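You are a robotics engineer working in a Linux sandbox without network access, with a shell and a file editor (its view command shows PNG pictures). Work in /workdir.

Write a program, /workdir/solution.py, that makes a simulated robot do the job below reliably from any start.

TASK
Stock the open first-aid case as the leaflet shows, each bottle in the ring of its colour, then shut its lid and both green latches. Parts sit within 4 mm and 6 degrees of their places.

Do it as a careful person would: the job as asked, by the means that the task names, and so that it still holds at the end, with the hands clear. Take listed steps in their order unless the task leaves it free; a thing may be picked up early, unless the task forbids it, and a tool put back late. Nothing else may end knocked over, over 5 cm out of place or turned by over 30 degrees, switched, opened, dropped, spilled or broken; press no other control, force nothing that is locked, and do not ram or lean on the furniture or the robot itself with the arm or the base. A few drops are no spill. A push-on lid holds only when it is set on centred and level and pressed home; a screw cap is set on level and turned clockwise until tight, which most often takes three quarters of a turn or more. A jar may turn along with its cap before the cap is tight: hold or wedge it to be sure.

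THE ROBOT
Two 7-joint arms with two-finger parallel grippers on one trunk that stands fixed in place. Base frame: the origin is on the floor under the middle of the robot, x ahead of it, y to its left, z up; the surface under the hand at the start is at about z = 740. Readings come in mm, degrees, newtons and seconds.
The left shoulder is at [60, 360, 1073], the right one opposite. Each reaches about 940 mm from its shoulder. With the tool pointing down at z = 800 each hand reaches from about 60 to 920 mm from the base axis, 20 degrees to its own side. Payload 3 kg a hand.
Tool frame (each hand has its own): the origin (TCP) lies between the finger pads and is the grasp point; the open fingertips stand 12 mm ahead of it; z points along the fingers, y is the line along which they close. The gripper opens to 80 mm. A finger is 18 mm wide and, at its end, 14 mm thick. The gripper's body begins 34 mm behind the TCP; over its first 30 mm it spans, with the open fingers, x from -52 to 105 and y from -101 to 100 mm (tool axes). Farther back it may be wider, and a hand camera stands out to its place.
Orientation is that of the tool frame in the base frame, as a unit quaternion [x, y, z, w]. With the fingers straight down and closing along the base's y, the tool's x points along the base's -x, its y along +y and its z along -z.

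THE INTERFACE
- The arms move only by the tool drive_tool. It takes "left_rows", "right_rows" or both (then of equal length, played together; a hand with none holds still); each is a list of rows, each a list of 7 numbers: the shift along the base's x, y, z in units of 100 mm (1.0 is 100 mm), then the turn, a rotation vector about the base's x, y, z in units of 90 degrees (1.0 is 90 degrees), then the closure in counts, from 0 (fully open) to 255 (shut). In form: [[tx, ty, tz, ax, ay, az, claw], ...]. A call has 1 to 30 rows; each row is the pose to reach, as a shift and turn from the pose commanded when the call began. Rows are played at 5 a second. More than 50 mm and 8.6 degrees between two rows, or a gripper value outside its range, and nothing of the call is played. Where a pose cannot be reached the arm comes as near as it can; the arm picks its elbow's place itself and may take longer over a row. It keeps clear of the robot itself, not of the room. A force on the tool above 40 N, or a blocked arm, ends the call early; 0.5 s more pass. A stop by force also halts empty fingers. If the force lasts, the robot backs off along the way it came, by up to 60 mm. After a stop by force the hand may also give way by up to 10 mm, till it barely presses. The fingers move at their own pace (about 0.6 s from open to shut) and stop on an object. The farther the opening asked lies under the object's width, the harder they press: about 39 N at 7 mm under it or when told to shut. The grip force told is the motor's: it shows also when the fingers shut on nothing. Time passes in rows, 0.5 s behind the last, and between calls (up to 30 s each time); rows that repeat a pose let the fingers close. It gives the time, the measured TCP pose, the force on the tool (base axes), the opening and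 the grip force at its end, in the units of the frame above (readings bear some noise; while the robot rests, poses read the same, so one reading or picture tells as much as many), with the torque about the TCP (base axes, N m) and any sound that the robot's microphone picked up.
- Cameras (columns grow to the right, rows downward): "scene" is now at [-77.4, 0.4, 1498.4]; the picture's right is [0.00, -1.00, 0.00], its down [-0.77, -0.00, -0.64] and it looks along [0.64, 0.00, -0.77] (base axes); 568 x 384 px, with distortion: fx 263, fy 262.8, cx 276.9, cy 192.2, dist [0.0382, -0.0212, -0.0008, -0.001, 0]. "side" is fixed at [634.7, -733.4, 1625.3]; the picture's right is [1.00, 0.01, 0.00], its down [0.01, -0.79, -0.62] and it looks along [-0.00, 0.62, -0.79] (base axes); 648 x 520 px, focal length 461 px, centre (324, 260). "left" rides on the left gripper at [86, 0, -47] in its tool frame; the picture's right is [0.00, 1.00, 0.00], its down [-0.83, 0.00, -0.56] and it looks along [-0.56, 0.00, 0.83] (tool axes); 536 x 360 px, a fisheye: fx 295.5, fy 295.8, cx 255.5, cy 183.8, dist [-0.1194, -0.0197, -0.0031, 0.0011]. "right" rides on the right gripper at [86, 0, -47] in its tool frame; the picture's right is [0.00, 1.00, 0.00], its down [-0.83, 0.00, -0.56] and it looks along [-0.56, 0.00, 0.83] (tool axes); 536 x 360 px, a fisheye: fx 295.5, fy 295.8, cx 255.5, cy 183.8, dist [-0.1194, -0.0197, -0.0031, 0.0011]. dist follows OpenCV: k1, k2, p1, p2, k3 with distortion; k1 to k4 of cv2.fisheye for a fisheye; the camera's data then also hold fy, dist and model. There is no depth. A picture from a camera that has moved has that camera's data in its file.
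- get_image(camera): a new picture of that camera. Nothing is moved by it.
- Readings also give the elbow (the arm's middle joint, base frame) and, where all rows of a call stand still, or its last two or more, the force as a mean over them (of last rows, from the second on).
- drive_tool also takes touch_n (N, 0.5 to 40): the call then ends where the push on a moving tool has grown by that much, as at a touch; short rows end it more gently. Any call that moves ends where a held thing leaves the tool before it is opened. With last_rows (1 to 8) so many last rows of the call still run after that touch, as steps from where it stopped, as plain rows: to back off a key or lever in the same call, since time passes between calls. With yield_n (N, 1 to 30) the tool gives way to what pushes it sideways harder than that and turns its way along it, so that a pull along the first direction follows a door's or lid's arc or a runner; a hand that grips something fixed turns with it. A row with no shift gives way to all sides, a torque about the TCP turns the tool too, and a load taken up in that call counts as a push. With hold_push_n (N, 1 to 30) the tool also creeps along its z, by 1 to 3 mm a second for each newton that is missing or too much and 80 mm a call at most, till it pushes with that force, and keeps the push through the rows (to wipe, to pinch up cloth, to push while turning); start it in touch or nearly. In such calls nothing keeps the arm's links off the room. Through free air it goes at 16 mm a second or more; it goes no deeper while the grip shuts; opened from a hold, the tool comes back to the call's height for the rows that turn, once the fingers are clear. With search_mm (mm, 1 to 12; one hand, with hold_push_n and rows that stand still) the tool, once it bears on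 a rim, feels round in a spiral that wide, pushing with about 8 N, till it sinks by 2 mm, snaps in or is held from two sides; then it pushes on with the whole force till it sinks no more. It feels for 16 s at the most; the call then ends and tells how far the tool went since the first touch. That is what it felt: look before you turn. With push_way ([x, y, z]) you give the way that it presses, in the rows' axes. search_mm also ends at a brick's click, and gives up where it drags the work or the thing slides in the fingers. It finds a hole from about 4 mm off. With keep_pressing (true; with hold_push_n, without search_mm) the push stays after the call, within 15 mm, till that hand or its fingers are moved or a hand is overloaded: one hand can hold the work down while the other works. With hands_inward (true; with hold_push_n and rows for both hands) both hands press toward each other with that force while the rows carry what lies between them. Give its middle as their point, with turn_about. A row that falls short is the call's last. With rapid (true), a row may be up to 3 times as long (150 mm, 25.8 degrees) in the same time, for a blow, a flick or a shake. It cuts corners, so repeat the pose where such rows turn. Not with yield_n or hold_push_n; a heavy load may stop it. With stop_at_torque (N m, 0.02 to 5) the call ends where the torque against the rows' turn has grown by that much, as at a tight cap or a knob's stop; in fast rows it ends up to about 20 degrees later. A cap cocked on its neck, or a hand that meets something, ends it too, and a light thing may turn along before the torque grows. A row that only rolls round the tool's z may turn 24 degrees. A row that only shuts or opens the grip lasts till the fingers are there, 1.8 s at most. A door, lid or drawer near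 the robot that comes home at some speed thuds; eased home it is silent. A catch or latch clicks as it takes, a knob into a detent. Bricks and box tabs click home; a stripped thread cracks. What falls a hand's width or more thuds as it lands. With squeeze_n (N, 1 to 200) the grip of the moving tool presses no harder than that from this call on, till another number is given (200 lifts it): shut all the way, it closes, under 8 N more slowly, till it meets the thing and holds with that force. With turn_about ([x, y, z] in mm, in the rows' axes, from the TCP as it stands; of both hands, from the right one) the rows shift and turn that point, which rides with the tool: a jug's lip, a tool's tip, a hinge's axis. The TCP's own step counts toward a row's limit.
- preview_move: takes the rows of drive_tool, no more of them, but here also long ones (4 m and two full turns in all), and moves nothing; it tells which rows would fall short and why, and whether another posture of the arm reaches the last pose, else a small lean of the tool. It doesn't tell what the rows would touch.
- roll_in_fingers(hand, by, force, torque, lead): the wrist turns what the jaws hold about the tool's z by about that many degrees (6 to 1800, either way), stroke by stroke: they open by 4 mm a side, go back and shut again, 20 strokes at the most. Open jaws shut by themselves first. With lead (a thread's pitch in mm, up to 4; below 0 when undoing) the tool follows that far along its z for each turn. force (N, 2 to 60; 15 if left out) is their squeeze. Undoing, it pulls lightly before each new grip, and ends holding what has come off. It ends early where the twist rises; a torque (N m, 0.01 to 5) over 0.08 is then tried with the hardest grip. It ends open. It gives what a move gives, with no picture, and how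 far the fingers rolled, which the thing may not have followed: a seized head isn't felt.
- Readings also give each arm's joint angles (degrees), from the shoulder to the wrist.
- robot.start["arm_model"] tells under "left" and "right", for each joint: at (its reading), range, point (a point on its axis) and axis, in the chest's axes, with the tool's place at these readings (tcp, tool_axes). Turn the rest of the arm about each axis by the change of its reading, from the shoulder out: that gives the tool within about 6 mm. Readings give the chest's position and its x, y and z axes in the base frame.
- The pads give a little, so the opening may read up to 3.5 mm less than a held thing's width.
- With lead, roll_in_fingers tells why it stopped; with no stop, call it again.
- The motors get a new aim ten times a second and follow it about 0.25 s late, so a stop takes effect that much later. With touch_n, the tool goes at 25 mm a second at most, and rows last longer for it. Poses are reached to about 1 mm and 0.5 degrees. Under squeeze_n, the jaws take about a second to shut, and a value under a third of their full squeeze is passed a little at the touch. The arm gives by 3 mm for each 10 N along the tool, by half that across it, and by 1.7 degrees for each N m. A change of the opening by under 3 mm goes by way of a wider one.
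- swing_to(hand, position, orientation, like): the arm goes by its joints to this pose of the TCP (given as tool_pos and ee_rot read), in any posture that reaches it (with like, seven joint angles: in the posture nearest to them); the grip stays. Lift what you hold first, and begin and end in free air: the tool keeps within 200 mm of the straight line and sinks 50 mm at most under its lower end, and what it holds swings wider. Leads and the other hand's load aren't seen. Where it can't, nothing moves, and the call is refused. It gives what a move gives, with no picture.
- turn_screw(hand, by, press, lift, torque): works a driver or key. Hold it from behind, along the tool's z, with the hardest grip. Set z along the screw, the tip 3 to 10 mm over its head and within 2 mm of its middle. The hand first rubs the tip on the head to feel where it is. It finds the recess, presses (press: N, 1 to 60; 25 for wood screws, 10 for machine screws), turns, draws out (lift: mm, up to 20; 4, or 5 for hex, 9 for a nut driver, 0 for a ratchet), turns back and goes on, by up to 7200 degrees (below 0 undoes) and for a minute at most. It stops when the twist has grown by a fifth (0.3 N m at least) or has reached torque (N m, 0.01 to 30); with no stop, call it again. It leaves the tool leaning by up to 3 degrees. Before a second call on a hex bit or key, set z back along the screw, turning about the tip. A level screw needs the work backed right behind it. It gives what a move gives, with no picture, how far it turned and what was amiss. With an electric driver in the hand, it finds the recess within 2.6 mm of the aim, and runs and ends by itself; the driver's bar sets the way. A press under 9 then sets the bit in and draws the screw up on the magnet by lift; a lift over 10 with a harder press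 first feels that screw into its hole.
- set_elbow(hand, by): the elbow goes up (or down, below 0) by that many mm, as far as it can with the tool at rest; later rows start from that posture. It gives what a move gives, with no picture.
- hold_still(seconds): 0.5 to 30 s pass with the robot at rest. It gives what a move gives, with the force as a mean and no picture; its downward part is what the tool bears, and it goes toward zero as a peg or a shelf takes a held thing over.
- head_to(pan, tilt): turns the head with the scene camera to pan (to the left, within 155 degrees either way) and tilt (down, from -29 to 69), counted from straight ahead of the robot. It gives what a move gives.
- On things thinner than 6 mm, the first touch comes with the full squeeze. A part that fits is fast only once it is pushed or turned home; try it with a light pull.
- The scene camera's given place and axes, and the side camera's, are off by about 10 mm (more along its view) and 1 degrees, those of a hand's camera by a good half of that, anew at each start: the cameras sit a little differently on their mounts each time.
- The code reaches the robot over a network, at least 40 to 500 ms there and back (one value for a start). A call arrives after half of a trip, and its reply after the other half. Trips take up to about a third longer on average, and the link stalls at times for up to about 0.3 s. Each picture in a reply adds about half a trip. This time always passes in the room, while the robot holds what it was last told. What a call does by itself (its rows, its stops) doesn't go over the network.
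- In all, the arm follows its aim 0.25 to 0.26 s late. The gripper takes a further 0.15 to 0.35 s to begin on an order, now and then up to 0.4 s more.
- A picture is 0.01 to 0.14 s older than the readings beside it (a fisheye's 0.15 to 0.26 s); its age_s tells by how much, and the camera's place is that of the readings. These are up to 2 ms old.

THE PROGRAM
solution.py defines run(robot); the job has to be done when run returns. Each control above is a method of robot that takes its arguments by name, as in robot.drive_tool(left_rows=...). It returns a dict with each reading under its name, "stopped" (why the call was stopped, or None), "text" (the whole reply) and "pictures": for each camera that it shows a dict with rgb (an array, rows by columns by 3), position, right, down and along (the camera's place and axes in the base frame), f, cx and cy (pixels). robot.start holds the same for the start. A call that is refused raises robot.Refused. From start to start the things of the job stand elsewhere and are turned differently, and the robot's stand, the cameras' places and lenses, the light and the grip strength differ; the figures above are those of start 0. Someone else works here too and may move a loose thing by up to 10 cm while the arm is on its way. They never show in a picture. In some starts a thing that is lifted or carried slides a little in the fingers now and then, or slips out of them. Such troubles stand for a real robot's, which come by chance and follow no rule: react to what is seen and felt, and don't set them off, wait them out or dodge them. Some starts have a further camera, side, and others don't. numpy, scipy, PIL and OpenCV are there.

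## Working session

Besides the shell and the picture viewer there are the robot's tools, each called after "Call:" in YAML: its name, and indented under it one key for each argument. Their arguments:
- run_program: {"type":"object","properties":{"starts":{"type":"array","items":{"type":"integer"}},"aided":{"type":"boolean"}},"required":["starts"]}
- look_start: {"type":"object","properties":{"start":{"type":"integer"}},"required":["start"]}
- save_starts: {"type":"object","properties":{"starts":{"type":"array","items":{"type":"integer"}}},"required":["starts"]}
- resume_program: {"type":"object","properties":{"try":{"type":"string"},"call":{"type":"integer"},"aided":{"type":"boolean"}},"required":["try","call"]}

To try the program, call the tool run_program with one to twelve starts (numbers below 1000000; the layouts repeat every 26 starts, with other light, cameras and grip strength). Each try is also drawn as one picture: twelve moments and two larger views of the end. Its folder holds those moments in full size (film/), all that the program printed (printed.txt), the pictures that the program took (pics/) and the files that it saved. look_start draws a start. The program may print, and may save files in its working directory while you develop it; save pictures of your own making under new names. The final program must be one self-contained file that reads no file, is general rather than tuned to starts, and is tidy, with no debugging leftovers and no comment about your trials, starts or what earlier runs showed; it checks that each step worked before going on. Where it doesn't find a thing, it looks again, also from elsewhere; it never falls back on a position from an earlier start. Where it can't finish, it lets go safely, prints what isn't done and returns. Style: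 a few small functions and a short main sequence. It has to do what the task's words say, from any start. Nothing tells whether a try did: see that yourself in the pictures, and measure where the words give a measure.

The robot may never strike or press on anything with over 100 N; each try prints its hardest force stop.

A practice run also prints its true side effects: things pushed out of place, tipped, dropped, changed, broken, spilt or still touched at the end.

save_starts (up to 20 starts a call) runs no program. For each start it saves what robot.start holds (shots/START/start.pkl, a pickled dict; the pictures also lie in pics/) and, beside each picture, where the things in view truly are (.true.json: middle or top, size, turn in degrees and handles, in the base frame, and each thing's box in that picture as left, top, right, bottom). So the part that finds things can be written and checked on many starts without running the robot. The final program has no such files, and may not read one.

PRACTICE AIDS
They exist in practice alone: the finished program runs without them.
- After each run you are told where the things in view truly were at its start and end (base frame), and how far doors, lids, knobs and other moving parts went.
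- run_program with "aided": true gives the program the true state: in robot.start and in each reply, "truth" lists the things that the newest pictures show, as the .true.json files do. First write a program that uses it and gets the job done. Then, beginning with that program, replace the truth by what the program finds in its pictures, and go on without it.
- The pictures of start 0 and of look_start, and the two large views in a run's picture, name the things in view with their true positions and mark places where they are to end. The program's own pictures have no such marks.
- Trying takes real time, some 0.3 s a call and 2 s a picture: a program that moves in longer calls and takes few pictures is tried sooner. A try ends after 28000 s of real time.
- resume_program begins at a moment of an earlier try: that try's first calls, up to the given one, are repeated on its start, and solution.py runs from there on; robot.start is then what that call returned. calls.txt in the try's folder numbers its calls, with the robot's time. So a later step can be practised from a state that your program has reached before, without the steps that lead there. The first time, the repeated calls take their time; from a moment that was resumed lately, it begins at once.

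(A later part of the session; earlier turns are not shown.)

Call:
run_program:
  starts: [104,105,106,107,108,109,110,111,112,113,114,117]

```text
start 104: the program ran to its end; ended at 1854 s after 905 calls; force stops 0; side effects: none; picture: runs/037_start104/film.png
truly, at the start (base frame, mm): first-aid case middle [509.0, 0.0, 780.0], turned 138.0 degrees; low divider middle [721.0, 187.0, 767.0], turned -92.0 degrees; tall divider middle [771.0, 186.0, 780.0], turned -92.0 degrees; chest syrup carton middle [387.0, 412.0, 760.0], turned 52.0 degrees; blue wipes pack middle [632.0, 489.0, 754.0], turned -157.0 degrees; spirit bottle middle [651.0, -289.0, 798.0], turned 60.0 degrees; lotion bottle middle [634.0, -381.0, 789.0], turned -168.0 degrees; saline bottle middle [688.0, -203.0, 788.0], turned 80.0 degrees; iodine bottle middle [900.0, -403.0, 784.0], turned -116.0 degrees; bottle carrier middle [791.0, -221.0, 784.0], turned 178.0 degrees; sleeved gauze bandage middle [490.0, -244.0, 754.0], turned -157.0 degrees; sleeved gauze bandage middle [568.0, -275.0, 754.0], turned 176.0 degrees; pink strapping roll middle [794.0, -404.0, 752.0], turned -74.0 degrees; pink strapping roll middle [724.0, -452.0, 752.0], turned -52.0 degrees; blue strapping roll middle [430.0, -505.0, 752.0], turned 118.0 degrees; blue strapping roll middle [340.0, -251.0, 752.0], turned 149.0 degrees
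truly, at the end (base frame, mm): first-aid case middle [513.0, 0.0, 780.0], turned 138.0 degrees; low divider middle [554.0, -32.0, 765.0], turned -132.0 degrees; tall divider middle [489.0, 24.0, 778.0], turned -132.0 degrees; chest syrup carton middle [585.0, -62.0, 764.0], turned -42.0 degrees; spirit bottle middle [435.0, 7.0, 806.0], turned 123.0 degrees; lotion bottle middle [471.0, 112.0, 797.0], turned -165.0 degrees; saline bottle middle [416.0, 58.0, 796.0], turned -157.0 degrees; iodine bottle middle [489.0, 61.0, 792.0], turned 38.0 degrees; bottle carrier middle [452.0, 59.0, 788.0], turned 138.0 degrees; sleeved gauze bandage middle [597.0, -71.0, 806.0], turned 139.0 degrees; sleeved gauze bandage middle [565.0, -46.0, 806.0], turned 138.0 degrees; pink strapping roll middle [547.0, 38.0, 804.0], turned -25.0 degrees; pink strapping roll middle [547.0, 38.0, 829.0], turned -3.0 degrees; blue strapping roll middle [482.0, -37.0, 829.0], turned 152.0 degrees; blue strapping roll middle [481.0, -36.0, 804.0], turned -102.0 degrees; elastic bandage middle [515.0, 1.0, 817.0], turned 135.0 degrees
The case is stocked and latched.

start 105: the program ran to its end; ended at 1849 s after 986 calls; force stops 0; side effects: none; picture: runs/037_start105/film.png
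truly, at the start (base frame, mm): first-aid case middle [397.0, -54.0, 780.0], turned 39.0 degrees; low divider middle [725.0, 216.0, 767.0], turned -113.0 degrees; tall divider middle [771.0, 196.0, 780.0], turned -113.0 degrees; chest syrup carton middle [566.0, 400.0, 760.0], turned -48.0 degrees; blue wipes pack middle [757.0, 421.0, 754.0], turned -155.0 degrees; spirit bottle middle [589.0, -485.0, 798.0], turned -5.0 degrees; lotion bottle middle [808.0, -380.0, 789.0], turned -135.0 degrees; saline bottle middle [653.0, -472.0, 788.0], turned -24.0 degrees; iodine bottle middle [951.0, -351.0, 784.0], turned -142.0 degrees; bottle carrier middle [861.0, -40.0, 784.0], turned -25.0 degrees; sleeved gauze bandage middle [505.0, -306.0, 754.0], turned 167.0 degrees; sleeved gauze bandage middle [595.0, -326.0, 754.0], turned 176.0 degrees; pink strapping roll middle [658.0, -361.0, 752.0], turned -124.0 degrees; pink strapping roll middle [505.0, -413.0, 752.0], turned 23.0 degrees; blue strapping roll middle [361.0, -264.0, 752.0], turned 59.0 degrees; blue strapping roll middle [341.0, -395.0, 752.0], turned 1.0 degrees
truly, at the end (base frame, mm): first-aid case middle [398.0, -56.0, 780.0], turned 40.0 degrees; low divider middle [359.0, -92.0, 765.0], turned 130.0 degrees; tall divider middle [425.0, -37.0, 778.0], turned 130.0 degrees; chest syrup carton middle [324.0, -120.0, 764.0], turned -140.0 degrees; blue wipes pack middle [393.0, -64.0, 758.0], turned 40.0 degrees; spirit bottle middle [418.0, 23.0, 806.0], turned 4.0 degrees; lotion bottle middle [515.0, -30.0, 797.0], turned -51.0 degrees; saline bottle middle [471.0, 33.0, 796.0], turned -45.0 degrees; iodine bottle middle [462.0, -40.0, 792.0], turned 108.0 degrees; bottle carrier middle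 [466.0, -3.0, 788.0], turned 39.0 degrees; sleeved gauze bandage middle [346.0, -103.0, 806.0], turned 40.0 degrees; sleeved gauze bandage middle [315.0, -128.0, 806.0], turned 39.0 degrees; pink strapping roll middle [431.0, -97.0, 829.0], turned -54.0 degrees; pink strapping roll middle [430.0, -98.0, 804.0], turned 95.0 degrees; blue strapping roll middle [366.0, -21.0, 829.0], turned 99.0 degrees; blue strapping roll middle [367.0, -21.0, 804.0], turned -79.0 degrees
The case is stocked and latched.

start 106: the program ran to its end; ended at 926 s after 567 calls; force stops 0; side effects: none; picture: runs/037_start106/film.png
truly, at the start (base frame, mm): first-aid case middle [527.0, 71.0, 780.0], turned 172.0 degrees; low divider middle [811.0, 394.0, 767.0], turned -97.0 degrees; tall divider middle [861.0, 388.0, 780.0], turned -97.0 degrees; chest syrup carton middle [669.0, 571.0, 760.0], turned -127.0 degrees; blue wipes pack middle [822.0, 568.0, 754.0], turned 148.0 degrees; spirit bottle middle [742.0, -251.0, 798.0], turned -44.0 degrees; lotion bottle middle [754.0, -162.0, 789.0], turned -12.0 degrees; saline bottle middle [704.0, -396.0, 788.0], turned 117.0 degrees; iodine bottle middle [895.0, -353.0, 784.0], turned -174.0 degrees; bottle carrier middle [885.0, 39.0, 784.0], turned 179.0 degrees; sleeved gauze bandage middle [620.0, -152.0, 754.0], turned 179.0 degrees; sleeved gauze bandage middle [671.0, -145.0, 754.0], turned 180.0 degrees; pink strapping roll middle [657.0, -266.0, 752.0], turned 90.0 degrees; pink strapping roll middle [662.0, -334.0, 752.0], turned 158.0 degrees; blue strapping roll middle [422.0, -263.0, 752.0], turned 46.0 degrees; blue strapping roll middle [777.0, 70.0, 752.0], turned 33.0 degrees
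truly, at the end (base frame, mm): first-aid case middle [527.0, 70.0, 780.0], turned 172.0 degrees; low divider middle [579.0, 65.0, 765.0], turned 82.0 degrees; tall divider middle [493.0, 78.0, 778.0], turned -99.0 degrees; chest syrup carton middle [669.0, 571.0, 760.0], turned -127.0 degrees; blue wipes pack middle [822.0, 568.0, 754.0], turned 148.0 degrees; spirit bottle middle [742.0, -251.0, 798.0], turned -44.0 degrees; lotion bottle middle [754.0, -162.0, 789.0], turned -12.0 degrees; saline bottle middle [704.0, -396.0, 788.0], turned 117.0 degrees; iodine bottle middle [895.0, -353.0, 784.0], turned -174.0 degrees; bottle carrier middle [885.0, 39.0, 784.0], turned 179.0 degrees; sleeved gauze bandage middle [620.0, -152.0, 754.0], turned 179.0 degrees; sleeved gauze bandage middle [671.0, -145.0, 754.0], turned 180.0 degrees; pink strapping roll middle [657.0, -266.0, 752.0], turned 90.0 degrees; pink strapping roll middle [662.0, -334.0, 752.0], turned 158.0 degrees; blue strapping roll middle [422.0, -263.0, 752.0], turned 46.0 degrees; blue strapping roll middle [777.0, 70.0, 752.0], turned 33.0 degrees
Not done: placing the tall divider, placing the syrup carton, placing the wipes pack, placing the bottle carrier, placing the iodine bottle, placing the saline bottle, placing the lotion bottle, placing the spirit bottle, placing the tray, placing the gauze bandage, placing the gauze bandage, placing the blue roll, placing the pink roll, placing the blue roll, placing the pink roll, placing the beige roll, shutting the lid, shutting the left latch, shutting the right latch

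start 107: the program ran to its end; ended at 949 s after 545 calls; force stops 0; side effects: none; picture: runs/037_start107/film.png
truly, at the start (base frame, mm): first-aid case middle [444.0, -5.0, 780.0], turned -138.0 degrees; low divider middle [705.0, 235.0, 767.0], turned -122.0 degrees; tall divider middle [747.0, 208.0, 780.0], turned -122.0 degrees; chest syrup carton middle [558.0, 455.0, 760.0], turned -146.0 degrees; blue wipes pack middle [735.0, 489.0, 754.0], turned -78.0 degrees; spirit bottle middle [725.0, -300.0, 798.0], turned 123.0 degrees; lotion bottle middle [633.0, -402.0, 789.0], turned 108.0 degrees; saline bottle middle [845.0, -323.0, 788.0], turned 144.0 degrees; iodine bottle middle [526.0, -476.0, 784.0], turned -52.0 degrees; bottle carrier middle [871.0, -132.0, 784.0], turned 47.0 degrees; sleeved gauze bandage middle [506.0, -245.0, 754.0], turned -180.0 degrees; sleeved gauze bandage middle [657.0, -194.0, 754.0], turned 179.0 degrees; pink strapping roll middle [404.0, -363.0, 752.0], turned -87.0 degrees; pink strapping roll middle [575.0, -281.0, 752.0], turned -174.0 degrees; blue strapping roll middle [860.0, -460.0, 752.0], turned 49.0 degrees; blue strapping roll middle [737.0, -68.0, 752.0], turned 166.0 degrees
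truly, at the end (base frame, mm): first-aid case middle [408.0, -52.0, 780.0], turned -137.0 degrees; low divider middle [444.0, -15.0, 765.0], turned 133.0 degrees; tall divider middle [381.0, -73.0, 778.0], turned 133.0 degrees; chest syrup carton middle [477.0, 14.0, 764.0], turned -137.0 degrees; blue wipes pack middle [677.0, 288.0, 754.0], turned -45.0 degrees; spirit bottle middle [725.0, -300.0, 798.0], turned 123.0 degrees; lotion bottle middle [633.0, -402.0, 789.0], turned 108.0 degrees; saline bottle middle [845.0, -323.0, 788.0], turned 144.0 degrees; iodine bottle middle [526.0, -476.0, 784.0], turned -52.0 degrees; bottle carrier middle [871.0, -132.0, 784.0], turned 47.0 degrees; sleeved gauze bandage middle [506.0, -245.0, 754.0], turned -180.0 degrees; sleeved gauze bandage middle [657.0, -194.0, 754.0], turned 179.0 degrees; pink strapping roll middle [404.0, -363.0, 752.0], turned -87.0 degrees; pink strapping roll middle [575.0, -281.0, 752.0], turned -174.0 degrees; blue strapping roll middle [860.0, -460.0, 752.0], turned 49.0 degrees; blue strapping roll middle [737.0, -68.0, 752.0], turned 166.0 degrees
Not done: placing the wipes pack, placing the bottle carrier, placing the iodine bottle, placing the saline bottle, placing the lotion bottle, placing the spirit bottle, placing the tray, placing the gauze bandage, placing the gauze bandage, placing the blue roll, placing the pink roll, placing the blue roll, placing the pink roll, placing the beige roll, shutting the lid, shutting the left latch, shutting the right latch

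start 108: the program ran to its end; ended at 1691 s after 940 calls; force stops 0; side effects: none; picture: runs/037_start108/film.png
truly, at the start (base frame, mm): first-aid case middle [629.0, 44.0, 780.0], turned 84.0 degrees; low divider middle [703.0, 298.0, 767.0], turned -81.0 degrees; tall divider middle [752.0, 306.0, 780.0], turned -81.0 degrees; chest syrup carton middle [630.0, 566.0, 760.0], turned 102.0 degrees; blue wipes pack middle [727.0, 443.0, 754.0], turned 108.0 degrees; spirit bottle middle [883.0, -384.0, 798.0], turned 156.0 degrees; lotion bottle middle [711.0, -332.0, 789.0], turned 4.0 degrees; saline bottle middle [875.0, -306.0, 788.0], turned -58.0 degrees; iodine bottle middle [807.0, -306.0, 784.0], turned -46.0 degrees; bottle carrier middle [887.0, -97.0, 784.0], turned 15.0 degrees; sleeved gauze bandage middle [499.0, -186.0, 754.0], turned 174.0 degrees; sleeved gauze bandage middle [591.0, -189.0, 754.0], turned -180.0 degrees; pink strapping roll middle [769.0, -150.0, 752.0], turned 134.0 degrees; pink strapping roll middle [632.0, -396.0, 752.0], turned -172.0 degrees; blue strapping roll middle [547.0, -350.0, 752.0], turned -150.0 degrees; blue strapping roll middle [738.0, -253.0, 752.0], turned 162.0 degrees
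truly, at the end (base frame, mm): first-aid case middle [632.0, 46.0, 780.0], turned 83.0 degrees; low divider middle [628.0, -6.0, 765.0], turned 173.0 degrees; tall divider middle [638.0, 80.0, 778.0], turned 173.0 degrees; chest syrup carton middle [623.0, -48.0, 764.0], turned -97.0 degrees; blue wipes pack middle [633.0, 37.0, 758.0], turned 83.0 degrees; spirit bottle middle [590.0, 116.0, 806.0], turned -61.0 degrees; lotion bottle middle [697.0, 145.0, 797.0], turned -63.0 degrees; saline bottle middle [622.0, 161.0, 796.0], turned 25.0 degrees; iodine bottle middle [667.0, 101.0, 792.0], turned -128.0 degrees; bottle carrier middle [644.0, 131.0, 788.0], turned 83.0 degrees; sleeved gauze bandage middle [620.0, -61.0, 806.0], turned -97.0 degrees; sleeved gauze bandage middle [626.0, -22.0, 806.0], turned 83.0 degrees; pink strapping roll middle [684.0, 40.0, 804.0], turned 157.0 degrees; pink strapping roll middle [684.0, 40.0, 829.0], turned -119.0 degrees; blue strapping roll middle [584.0, 52.0, 804.0], turned 157.0 degrees; blue strapping roll middle [585.0, 53.0, 829.0], turned 126.0 degrees
Not done: shutting the right latch

start 109: the program ran to its end; ended at 1571 s after 965 calls; force stops 0; side effects: none; picture: runs/037_start109/film.png
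truly, at the start (base frame, mm): first-aid case middle [554.0, -73.0, 780.0], turned 4.0 degrees; low divider middle [716.0, 201.0, 767.0], turned -113.0 degrees; tall divider middle [762.0, 181.0, 780.0], turned -113.0 degrees; chest syrup carton middle [602.0, 422.0, 760.0], turned -7.0 degrees; blue wipes pack middle [728.0, 408.0, 754.0], turned 132.0 degrees; spirit bottle middle [531.0, -472.0, 798.0], turned 96.0 degrees; lotion bottle middle [724.0, -531.0, 789.0], turned 24.0 degrees; saline bottle middle [858.0, -224.0, 788.0], turned 3.0 degrees; iodine bottle middle [941.0, -284.0, 784.0], turned -1.0 degrees; bottle carrier middle [829.0, -90.0, 784.0], turned -24.0 degrees; sleeved gauze bandage middle [399.0, -260.0, 754.0], turned 146.0 degrees; sleeved gauze bandage middle [563.0, -289.0, 754.0], turned -173.0 degrees; pink strapping roll middle [312.0, -289.0, 752.0], turned -151.0 degrees; pink strapping roll middle [426.0, -363.0, 752.0], turned -10.0 degrees; blue strapping roll middle [422.0, -520.0, 752.0], turned -142.0 degrees; blue strapping roll middle [612.0, -481.0, 752.0], turned -147.0 degrees
truly, at the end (base frame, mm): first-aid case middle [553.0, -78.0, 780.0], turned 5.0 degrees; low divider middle [501.0, -85.0, 765.0], turned -85.0 degrees; tall divider middle [587.0, -79.0, 778.0], turned -85.0 degrees; chest syrup carton middle [459.0, -90.0, 764.0], turned -175.0 degrees; blue wipes pack middle [543.0, -81.0, 758.0], turned 5.0 degrees; spirit bottle middle [613.0, -24.0, 806.0], turned -170.0 degrees; lotion bottle middle [663.0, -122.0, 797.0], turned 74.0 degrees; saline bottle middle [663.0, -45.0, 796.0], turned -22.0 degrees; iodine bottle middle [614.0, -101.0, 792.0], turned -177.0 degrees; bottle carrier middle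 [638.0, -73.0, 788.0], turned 4.0 degrees; sleeved gauze bandage middle [445.0, -89.0, 806.0], turned -175.0 degrees; sleeved gauze bandage middle [484.0, -87.0, 806.0], turned -175.0 degrees; pink strapping roll middle [557.0, -130.0, 829.0], turned -176.0 degrees; pink strapping roll middle [556.0, -130.0, 804.0], turned 24.0 degrees; blue strapping roll middle [548.0, -31.0, 804.0], turned -2.0 degrees; blue strapping roll middle [548.0, -31.0, 829.0], turned -142.0 degrees
The case is stocked and latched.

start 110: the program ran to its end; ended at 1694 s after 946 calls; force stops 0; side effects: none; picture: runs/037_start110/film.png
truly, at the start (base frame, mm): first-aid case middle [479.0, -48.0, 780.0], turned 172.0 degrees; low divider middle [725.0, 296.0, 767.0], turned -101.0 degrees; tall divider middle [774.0, 287.0, 780.0], turned -101.0 degrees; chest syrup carton middle [498.0, 418.0, 760.0], turned -100.0 degrees; blue wipes pack middle [681.0, 485.0, 754.0], turned -39.0 degrees; spirit bottle middle [798.0, -383.0, 798.0], turned -88.0 degrees; lotion bottle middle [743.0, -272.0, 789.0], turned -85.0 degrees; saline bottle middle [899.0, -338.0, 788.0], turned -166.0 degrees; iodine bottle middle [697.0, -453.0, 784.0], turned 165.0 degrees; bottle carrier middle [785.0, -49.0, 784.0], turned 166.0 degrees; sleeved gauze bandage middle [494.0, -237.0, 754.0], turned 167.0 degrees; sleeved gauze bandage middle [616.0, -289.0, 754.0], turned 174.0 degrees; pink strapping roll middle [617.0, -418.0, 752.0], turned -158.0 degrees; pink strapping roll middle [418.0, -426.0, 752.0], turned -170.0 degrees; blue strapping roll middle [384.0, -198.0, 752.0], turned -157.0 degrees; blue strapping roll middle [396.0, -268.0, 752.0], turned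 -89.0 degrees
truly, at the end (base frame, mm): first-aid case middle [481.0, 76.0, 780.0], turned 174.0 degrees; low divider middle [532.0, 71.0, 765.0], turned 84.0 degrees; tall divider middle [447.0, 82.0, 778.0], turned -96.0 degrees; chest syrup carton middle [575.0, 66.0, 764.0], turned 174.0 degrees; blue wipes pack middle [489.0, 75.0, 758.0], turned 174.0 degrees; spirit bottle middle [411.0, 33.0, 806.0], turned -35.0 degrees; lotion bottle middle [381.0, 140.0, 797.0], turned -32.0 degrees; saline bottle middle [366.0, 64.0, 796.0], turned 37.0 degrees; iodine bottle middle [426.0, 109.0, 792.0], turned 174.0 degrees; bottle carrier middle [396.0, 87.0, 788.0], turned 173.0 degrees; sleeved gauze bandage middle [590.0, 64.0, 806.0], turned 174.0 degrees; sleeved gauze bandage middle [550.0, 69.0, 806.0], turned 174.0 degrees; pink strapping roll middle [487.0, 128.0, 829.0], turned -134.0 degrees; pink strapping roll middle [488.0, 127.0, 804.0], turned -176.0 degrees; blue strapping roll middle [476.0, 28.0, 829.0], turned -44.0 degrees; blue strapping roll middle [476.0, 28.0, 804.0], turned 69.0 degrees
The case is stocked and latched.

start 111: the program ran to its end; ended at 614 s after 323 calls; force stops 0; side effects: none; picture: runs/037_start111/film.png
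truly, at the start (base frame, mm): first-aid case middle [414.0, 41.0, 780.0], turned -179.0 degrees; low divider middle [753.0, 273.0, 767.0], turned -93.0 degrees; tall divider middle [803.0, 271.0, 780.0], turned -93.0 degrees; chest syrup carton middle [581.0, 481.0, 760.0], turned 110.0 degrees; blue wipes pack middle [783.0, 469.0, 754.0], turned 171.0 degrees; spirit bottle middle [450.0, -251.0, 798.0], turned 85.0 degrees; lotion bottle middle [897.0, -449.0, 789.0], turned 143.0 degrees; saline bottle middle [703.0, -501.0, 788.0], turned 82.0 degrees; iodine bottle middle [615.0, -413.0, 784.0], turned 132.0 degrees; bottle carrier middle [851.0, -23.0, 784.0], turned -176.0 degrees; sleeved gauze bandage middle [560.0, -167.0, 754.0], turned -177.0 degrees; sleeved gauze bandage middle [729.0, -267.0, 754.0], turned -156.0 degrees; pink strapping roll middle [768.0, -441.0, 752.0], turned 171.0 degrees; pink strapping roll middle [438.0, -436.0, 752.0], turned 72.0 degrees; blue strapping roll middle [567.0, -345.0, 752.0], turned 172.0 degrees; blue strapping roll middle [938.0, -341.0, 752.0], turned 141.0 degrees
truly, at the end (base frame, mm): first-aid case middle [413.0, 41.0, 780.0], turned -179.0 degrees; low divider middle [466.0, 44.0, 765.0], turned 91.0 degrees; tall divider middle [397.0, 40.0, 769.0], turned -142.0 degrees; chest syrup carton middle [581.0, 481.0, 760.0], turned 110.0 degrees; blue wipes pack middle [783.0, 469.0, 754.0], turned 171.0 degrees; spirit bottle middle [450.0, -251.0, 798.0], turned 85.0 degrees; lotion bottle middle [897.0, -449.0, 789.0], turned 143.0 degrees; saline bottle middle [703.0, -501.0, 788.0], turned 82.0 degrees; iodine bottle middle [615.0, -413.0, 784.0], turned 132.0 degrees; bottle carrier middle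 [851.0, -23.0, 784.0], turned -176.0 degrees; sleeved gauze bandage middle [560.0, -167.0, 754.0], turned -177.0 degrees; sleeved gauze bandage middle [729.0, -267.0, 754.0], turned -156.0 degrees; pink strapping roll middle [768.0, -441.0, 752.0], turned 171.0 degrees; pink strapping roll middle [438.0, -436.0, 752.0], turned 72.0 degrees; blue strapping roll middle [567.0, -345.0, 752.0], turned 172.0 degrees; blue strapping roll middle [938.0, -341.0, 752.0], turned 141.0 degrees
Not done: placing the tall divider, placing the syrup carton, placing the wipes pack, placing the bottle carrier, placing the iodine bottle, placing the saline bottle, placing the lotion bottle, placing the spirit bottle, placing the tray, placing the gauze bandage, placing the gauze bandage, placing the blue roll, placing the pink roll, placing the blue roll, placing the pink roll, placing the beige roll, shutting the lid, shutting the left latch, shutting the right latch

start 112: the program ran to its end; ended at 1535 s after 851 calls; force stops 0; side effects: none; picture: runs/037_start112/film.png
truly, at the start (base frame, mm): first-aid case middle [467.0, 133.0, 780.0], turned 82.0 degrees; low divider middle [718.0, 321.0, 767.0], turned -114.0 degrees; tall divider middle [764.0, 301.0, 780.0], turned -114.0 degrees; chest syrup carton middle [584.0, 563.0, 760.0], turned 1.0 degrees; blue wipes pack middle [726.0, 528.0, 754.0], turned 100.0 degrees; spirit bottle middle [443.0, -342.0, 798.0], turned 34.0 degrees; lotion bottle middle [719.0, -256.0, 789.0], turned -25.0 degrees; saline bottle middle [768.0, -3.0, 788.0], turned 51.0 degrees; iodine bottle middle [862.0, -316.0, 784.0], turned -82.0 degrees; bottle carrier middle [768.0, -135.0, 784.0], turned -90.0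 degrees; sleeved gauze bandage middle [628.0, -31.0, 754.0], turned -171.0 degrees; sleeved gauze bandage middle [494.0, -116.0, 754.0], turned 146.0 degrees; pink strapping roll middle [620.0, -145.0, 752.0], turned 44.0 degrees; pink strapping roll middle [527.0, -219.0, 752.0], turned -135.0 degrees; blue strapping roll middle [643.0, -266.0, 752.0], turned -44.0 degrees; blue strapping roll middle [267.0, -112.0, 752.0], turned -23.0 degrees
truly, at the end (base frame, mm): first-aid case middle [470.0, 131.0, 780.0], turned 83.0 degrees; low divider middle [467.0, 79.0, 765.0], turned 173.0 degrees; tall divider middle [477.0, 164.0, 778.0], turned -7.0 degrees; chest syrup carton middle [460.0, 37.0, 764.0], turned -97.0 degrees; blue wipes pack middle [471.0, 122.0, 758.0], turned 83.0 degrees; spirit bottle middle [430.0, 200.0, 806.0], turned 71.0 degrees; lotion bottle middle [537.0, 229.0, 797.0], turned -2.0 degrees; saline bottle middle [462.0, 244.0, 796.0], turned 149.0 degrees; iodine bottle middle [506.0, 185.0, 792.0], turned -59.0 degrees; bottle carrier middle [484.0, 215.0, 788.0], turned 83.0 degrees; sleeved gauze bandage middle [464.0, 61.0, 806.0], turned 83.0 degrees; sleeved gauze bandage middle [459.0, 21.0, 806.0], turned -97.0 degrees; pink strapping roll middle [522.0, 123.0, 829.0], turned 112.0 degrees; pink strapping roll middle [522.0, 124.0, 804.0], turned -82.0 degrees; blue strapping roll middle [423.0, 135.0, 829.0], turned -52.0 degrees; blue strapping roll middle [424.0, 136.0, 804.0], turned -75.0 degrees
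The case is stocked and latched.

start 113: the program ran to its end; ended at 1628 s after 925 calls; force stops 0; side effects: none; picture: runs/037_start113/film.png
truly, at the start (base frame, mm): first-aid case middle [640.0, -7.0, 780.0], turned 178.0 degrees; low divider middle [786.0, 219.0, 767.0], turned -109.0 degrees; tall divider middle [833.0, 202.0, 780.0], turned -109.0 degrees; chest syrup carton middle [559.0, 464.0, 760.0], turned 17.0 degrees; blue wipes pack middle [767.0, 488.0, 754.0], turned 155.0 degrees; spirit bottle middle [504.0, -382.0, 798.0], turned -72.0 degrees; lotion bottle middle [824.0, -245.0, 789.0], turned 6.0 degrees; saline bottle middle [732.0, -306.0, 788.0], turned -25.0 degrees; iodine bottle middle [669.0, -436.0, 784.0], turned -50.0 degrees; bottle carrier middle [940.0, -175.0, 784.0], turned -159.0 degrees; sleeved gauze bandage middle [569.0, -213.0, 754.0], turned 177.0 degrees; sleeved gauze bandage middle [659.0, -234.0, 754.0], turned -170.0 degrees; pink strapping roll middle [741.0, -218.0, 752.0], turned -179.0 degrees; pink strapping roll middle [403.0, -411.0, 752.0], turned 99.0 degrees; blue strapping roll middle [454.0, -137.0, 752.0], turned -179.0 degrees; blue strapping roll middle [600.0, -490.0, 752.0], turned 133.0 degrees
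truly, at the end (base frame, mm): first-aid case middle [524.0, 154.0, 780.0], turned 160.0 degrees; low divider middle [573.0, 138.0, 765.0], turned 70.0 degrees; tall divider middle [492.0, 168.0, 778.0], turned -110.0 degrees; chest syrup carton middle [613.0, 124.0, 764.0], turned -20.0 degrees; blue wipes pack middle [533.0, 153.0, 758.0], turned -20.0 degrees; spirit bottle middle [447.0, 129.0, 806.0], turned 28.0 degrees; lotion bottle middle [443.0, 241.0, 797.0], turned 31.0 degrees; saline bottle middle [410.0, 170.0, 796.0], turned 60.0 degrees; iodine bottle middle [479.0, 200.0, 792.0], turned 80.0 degrees; bottle carrier middle [445.0, 185.0, 788.0], turned 159.0 degrees; sleeved gauze bandage middle [626.0, 118.0, 806.0], turned -20.0 degrees; sleeved gauze bandage middle [591.0, 132.0, 806.0], turned -20.0 degrees; pink strapping roll middle [542.0, 203.0, 804.0], turned -110.0 degrees; pink strapping roll middle [543.0, 203.0, 829.0], turned -146.0 degrees; blue strapping roll middle [508.0, 109.0, 804.0], turned -4.0 degrees; blue strapping roll middle [509.0, 109.0, 829.0], turned 38.0 degrees
The case is stocked and latched.

start 114: the program ran to its end; ended at 1617 s after 922 calls; force stops 0; side effects: none; picture: runs/037_start114/film.png
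truly, at the start (base frame, mm): first-aid case middle [594.0, 27.0, 780.0], turned -3.0 degrees; low divider middle [763.0, 289.0, 767.0], turned -72.0 degrees; tall divider middle [810.0, 304.0, 780.0], turned -72.0 degrees; chest syrup carton middle [578.0, 459.0, 760.0], turned -129.0 degrees; blue wipes pack middle [746.0, 464.0, 754.0], turned -11.0 degrees; spirit bottle middle [462.0, -463.0, 798.0], turned 127.0 degrees; lotion bottle middle [748.0, -338.0, 789.0], turned 133.0 degrees; saline bottle middle [378.0, -238.0, 788.0], turned 96.0 degrees; iodine bottle middle [647.0, -351.0, 784.0], turned 13.0 degrees; bottle carrier middle [891.0, -141.0, 784.0], turned 72.0 degrees; sleeved gauze bandage middle [509.0, -242.0, 754.0], turned -168.0 degrees; sleeved gauze bandage middle [702.0, -217.0, 754.0], turned 149.0 degrees; pink strapping roll middle [485.0, -110.0, 752.0], turned -80.0 degrees; pink strapping roll middle [597.0, -480.0, 752.0], turned 157.0 degrees; blue strapping roll middle [594.0, -160.0, 752.0], turned 139.0 degrees; blue strapping roll middle [515.0, -347.0, 752.0], turned 149.0 degrees
truly, at the end (base frame, mm): first-aid case middle [591.0, 26.0, 780.0], turned -3.0 degrees; low divider middle [539.0, 27.0, 765.0], turned -93.0 degrees; tall divider middle [625.0, 21.0, 778.0], turned -93.0 degrees; chest syrup carton middle [496.0, 29.0, 764.0], turned 177.0 degrees; blue wipes pack middle [582.0, 24.0, 758.0], turned -3.0 degrees; spirit bottle middle [656.0, 71.0, 806.0], turned -41.0 degrees; lotion bottle middle [695.0, -33.0, 797.0], turned 114.0 degrees; saline bottle middle [703.0, 44.0, 796.0], turned 167.0 degrees; iodine bottle middle [647.0, -5.0, 792.0], turned -20.0 degrees; bottle carrier middle [675.0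, 19.0, 788.0], turned -3.0 degrees; sleeved gauze bandage middle [481.0, 29.0, 806.0], turned 177.0 degrees; sleeved gauze bandage middle [520.0, 27.0, 806.0], turned -3.0 degrees; pink strapping roll middle [587.0, -26.0, 829.0], turned -84.0 degrees; pink strapping roll middle [587.0, -27.0, 804.0], turned -146.0 degrees; blue strapping roll middle [593.0, 73.0, 829.0], turned 165.0 degrees; blue strapping roll middle [593.0, 74.0, 804.0], turned -169.0 degrees
The case is stocked and latched.

start 117: the program ran to its end; ended at 1534 s after 898 calls; force stops 0; side effects: none; picture: runs/037_start117/film.png
truly, at the start (base frame, mm): first-aid case middle [417.0, -21.0, 780.0], turned 160.0 degrees; low divider middle [667.0, 240.0, 767.0], turned -95.0 degrees; tall divider middle [717.0, 236.0, 780.0], turned -95.0 degrees; chest syrup carton middle [561.0, 432.0, 760.0], turned -53.0 degrees; blue wipes pack middle [733.0, 447.0, 754.0], turned 163.0 degrees; spirit bottle middle [837.0, -521.0, 798.0], turned -41.0 degrees; lotion bottle middle [651.0, -493.0, 789.0], turned 13.0 degrees; saline bottle middle [695.0, -312.0, 788.0], turned -24.0 degrees; iodine bottle middle [382.0, -353.0, 784.0], turned 180.0 degrees; bottle carrier middle [731.0, -43.0, 784.0], turned -89.0 degrees; sleeved gauze bandage middle [523.0, -287.0, 754.0], turned -179.0 degrees; sleeved gauze bandage middle [604.0, -330.0, 754.0], turned -156.0 degrees; pink strapping roll middle [423.0, -225.0, 752.0], turned 51.0 degrees; pink strapping roll middle [761.0, -271.0, 752.0], turned -85.0 degrees; blue strapping roll middle [661.0, -229.0, 752.0], turned 173.0 degrees; blue strapping roll middle [764.0, -539.0, 752.0], turned 7.0 degrees
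truly, at the end (base frame, mm): first-aid case middle [419.0, -19.0, 780.0], turned 161.0 degrees; tall divider middle [388.0, -7.0, 778.0], turned -110.0 degrees; chest syrup carton middle [510.0, -48.0, 764.0], turned 161.0 degrees; blue wipes pack middle [429.0, -21.0, 758.0], turned -19.0 degrees; spirit bottle middle [342.0, -45.0, 806.0], turned -151.0 degrees; lotion bottle middle [335.0, 66.0, 797.0], turned 53.0 degrees; saline bottle middle [305.0, -4.0, 796.0], turned 63.0 degrees; iodine bottle middle [372.0, 27.0, 792.0], turned -168.0 degrees; bottle carrier middle [338.0, 11.0, 788.0], turned 161.0 degrees; sleeved gauze bandage middle [523.0, -53.0, 806.0], turned -19.0 degrees; sleeved gauze bandage middle [486.0, -41.0, 806.0], turned -19.0 degrees; pink strapping roll middle [436.0, 29.0, 829.0], turned -163.0 degrees; pink strapping roll middle [437.0, 29.0, 804.0], turned -18.0 degrees; blue strapping roll middle [404.0, -65.0, 829.0], turned -146.0 degrees; blue strapping roll middle [404.0, -65.0, 804.0], turned 62.0 degrees; elastic bandage middle [421.0, -18.0, 817.0], turned 137.0 degrees
The case is stocked and latched.
```

```bash
cd /workdir; ls runs/037_start106 | head; ls runs/037_start106/pics | wc -l; sed -n 1,12p runs/037_start106/calls.txt | cut -c1-260; cat z_dev.py; cat mk.sh
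```

```text
calls.txt
film
film.png
pics
printed.txt
solution.py
320
1 1.9 s drive_tool
2 3.0 s drive_tool
3 5.3 s swing_to
4 7.2 s swing_to
5 8.2 s hold_still
6 8.3 s get_image
7 10.3 s swing_to
8 12.8 s swing_to
9 13.9 s hold_still
10 14.0 s get_image
11 23.0 s swing_to
12 24.1 s hold_still


import pickle,time,traceback
np.set_printoptions(suppress=True,precision=1,linewidth=200)
DEV=dict(rec=[],t=0,truth={},bad=0,lines=[],call=0)
class Counted:
    def __init__(s,r): s.r=r;s.start=r.start;s.Refused=r.Refused
    def __getattr__(s,n): DEV['call']+=1;return getattr(s.r,n)
def fmt(a):
    if isinstance(a,np.ndarray): return '['+' '.join(f'{x:.1f}' for x in a)+']'
    return f'{a:.2f}' if isinstance(a,(float,np.floating)) else str(a)
def log(tag,part,views,*a):
    if tag=='world': DEV['w']=part;return
    w=DEV['w'];e=''
    if DEV['truth'] and tag in('spot','insp','over','down','load','seek') and part.offset is not None:
        ws=part.name.split();c=[t for t in DEV['truth'] if all(x in t['name'] for x in ws)]
        m=moved(part.pose,(0,2.5,40)) if part.name=='case' else part.middle
        if c and tag not in('over','down'): e=' err'+fmt(min((m-t['centre'] for t in c),key=norm))
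    line=f"{DEV['t']:.0f}s #{len(DEV['rec'])} {tag} {part.name} "+' '.join(map(fmt,a))+e;DEV['lines'].append(line)
    parts=[w.case,w.rack,w.lid,*w.latches,*w.items]
    DEV['rec'].append(dict(line=line,tag=tag,idx=parts.index(part) if part in parts else None,views=[v.meta for v in views],poses=[None if p.offset is None else p.pose for p in parts] if w.case.offset is not None else None,
        lost=[p.lost for p in parts],bases=[parts.index(p.base) if p.base in parts else getattr(p.base,'side',None) for p in parts],arms=[(x.posture,x.pose,x.width,x.mount,x.white) for x in w.arms],truth=DEV['truth'],lid=(w.lid_angle,w.latch_angles),call=DEV['call'],aims=[(x.aim,x.claw) for x in w.arms]))
    if tag.isupper() and not DROP and line.split(' ',2)[2]!=DEV.get('last'): print(line[:110].replace('TROUBLE case','!'));DEV['last']=line.split(' ',2)[2]
    if tag in('TROUBLE','seek'):
        DEV['bad']+=1
        if DEV['bad']>MAXBAD: raise RuntimeError('dev stop')
MAXBAD=32;MAXREAL=5000
_note=Arm.note
def note(self,reply):
    DEV['t']=reply['time_s']
    for l in reply['text'].splitlines():
        if l.startswith('heard'): DEV['lines'].append(f"{DEV['t']:.0f}s {l}")
    if reply['stopped']: DEV['lines'].append(f"{DEV['t']:.0f}s stopped: {reply['stopped']} w={reply[self.side+'_gripper_width']} at {reply[self.side+'_tool_pos']}")
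    return _note(self,reply)
Arm.note=note
def look(self):
    self.note(self.robot.hold_still(seconds=0.5));r=self.robot.get_image(camera=self.side);DEV['truth']=r.get('truth') or {}
    p=r['pictures'][self.side];view=View(p,self);view.meta=dict(pic=p,side=self.side,pose=self.pose,width=self.width,other=(self.other.pose,self.other.width),t=DEV['t']);self.pose=view.tool
    DEV.setdefault('views',[]).append(view.meta);return view
Arm.look=look
DROP=0.0
def inject(arm,goal):
    it=arm.held
    if it is None or not DROP: DEV['carry']=None;return
    if 'rng' not in DEV:
        DEV['rng']=np.random.default_rng(int(abs(np.array(arm.robot.start['left_ft_force']+arm.robot.start['right_tool_pos'])@[1e4,1e5,1e6,10,100,1000]))+SEED);DEV['first']=DEV['rng'].choice(FIRSTS)
    rng=DEV['rng']
    if DEV.get('carry') is not it:
        DEV['carry']=it;DEV['count']=rng.integers(2,10) if DEV['w'].items.index(it)>=DEV['first'] and rng.random()<DROP and it not in DEV.setdefault('dropped',[]) else -1
    DEV['count']-=1
    if DEV['count']==0:
        DEV['dropped'].append(it);v=step_to(arm.aim,goal)[:3];v=unit(v)*min(norm(v)/6,12)
        if v[2]<0: v[2]=0
        log('drop',it,[],it.middle-UP*TABLE,moved(inv(DEV['w'].case.pose),it.middle))
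        arm.claw=255*max(1-(arm.width+7)/80,0);_drive(arm,shift(*v*3)@arm.aim,pace=max(norm(v),1),rest=6);arm.claw=255.0;_drive(arm,rest=4)
        if not holds(arm,it.width): raise Trouble('dropped '+it.name)
_drive,_swing=Arm.drive,Arm.swing
def drive(self,*g,**k):
    if g and (self.held or not self.other.held): inject(self,g[-1])
    return _drive(self,*g,**k)
def swing(self,q,insist):
    if self.held: inject(self,self.chain.tool(q))
    return _swing(self,q,insist)
Arm.drive,Arm.swing=drive,swing
DROP=0.0;SEED=0;FIRSTS=[0,0,2,4,5,9,10,12]
_run=run
def run(robot):
    t0=time.time();c0=time.process_time()
    import signal
    def late(*a): raise TimeoutError('dev time')
    try: signal.signal(signal.SIGALRM,late);signal.alarm(MAXREAL)
    except Exception as e: print('no alarm',e)
    try: _run(Counted(robot))
    except RuntimeError as e: print(e)
    except Exception: print("".join(l for l in traceback.format_exc().splitlines(True) if "^^" not in l)[-450:])
    w=DEV['w'];print('END',round(DEV['t']),'real',round(time.time()-t0),'cpu',round(time.process_time()-c0),'open:',[i.name for i in w.items if not i.seated][:3])
    open('log.txt','w').write('\n'.join(DEV['lines'])+'\n');pickle.dump(dict(rec=DEV['rec'],views=DEV.get('views'),furniture=w.furniture,worktop=w.worktop,start={k:v for k,v in DEV.get('start',robot.start).items() if k!='pictures'}),open('rec.pkl','wb'))
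cd /workdir; cat src/*.py z_dev.py > solution.py; python -c "import ast;ast.parse(open('solution.py').read())"; python -m pyflakes solution.py 2>/dev/null | head
```

View /workdir/runs/037_start108/film.png

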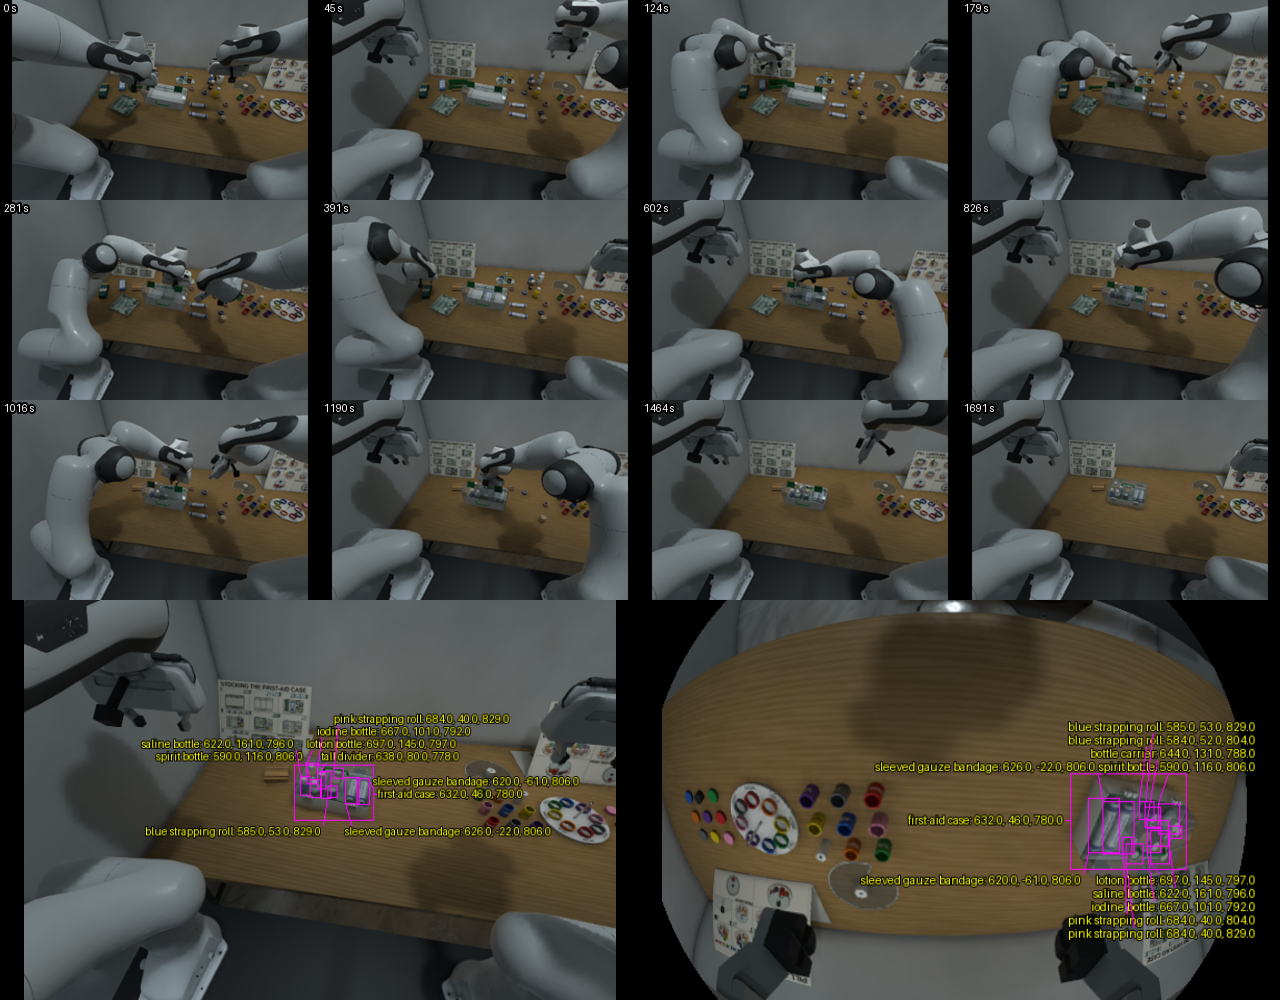

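```bash
cd /workdir && cp solution.py tidy_037.py && sh mk.sh && cat > sheet.py <<'E'
import sys,glob,cv2,numpy as np
d=sorted(glob.glob(f'runs/*{sys.argv[1]}'))[-1];fs=sorted(glob.glob(d+'/pics/*.png'),key=lambda f:int(f.split('/')[-1].split('_')[0]))
sel=eval('fs['+sys.argv[2]+']');cols=int(sys.argv[3]) if sys.argv[3:] else 3
W=1600//cols;ims=[]
for f in sel:
    im=cv2.imread(f);im=cv2.resize(im,(W,W*360//536),interpolation=cv2.INTER_AREA);im=cv2.convertScaleAbs(im,alpha=min(2,110/im.mean()));cv2.putText(im,f'{fs.index(f)}:'+f.split('/')[-1][:-4],(3,14),0,.5,(0,255,255),1);ims.append(im)
while len(ims)%cols: ims.append(ims[0]*0)
cv2.imwrite('v1.png',np.vstack([np.hstack(ims[i:i+cols]) for i in range(0,len(ims),cols)]));print(len(fs))
E
python sheet.py 037_start108 -12: 3; tail -50 runs/037_start108/calls.txt | awk '{printf "%s:%s:%s ",$1,$2,$4}'
```

```text
192
891:1533.5:swing_to 892:1534.7:hold_still 893:1534.9:get_image 894:1539.4:drive_tool 895:1542.1:drive_tool 896:1549.5:drive_tool 897:1556.7:drive_tool 898:1558.5:drive_tool 899:1565.2:drive_tool 900:1567.1:drive_tool 901:1569.4:drive_tool 902:1571.7:drive_tool 903:1572.9:hold_still 904:1573.1:get_image 905:1575.1:drive_tool 906:1576.4:drive_tool 907:1579.8:swing_to 908:1583.1:swing_to 909:1584.3:hold_still 910:1584.4:get_image 911:1587.7:swing_to 912:1590.7:swing_to 913:1593.8:swing_to 914:1596.7:swing_to 915:1597.9:hold_still 916:1598.0:get_image 917:1603.9:swing_to 918:1607.2:swing_to 919:1609.3:drive_tool 920:1613.2:drive_tool 921:1619.9:drive_tool 922:1620.7:drive_tool 923:1623.8:drive_tool 924:1626.7:swing_to 925:1629.3:swing_to 926:1632.5:swing_to 927:1635.5:swing_to 928:1636.7:hold_still 929:1636.9:get_image 930:1640.2:swing_to 931:1643.3:swing_to 932:1645.6:drive_tool 933:1648.2:swing_to 934:1650.6:swing_to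 935:1652.9:swing_to 936:1654.0:hold_still 937:1654.2:get_image 938:1686.6:swing_to 939:1688.8:swing_to 940:1691.1:swing_to 
```

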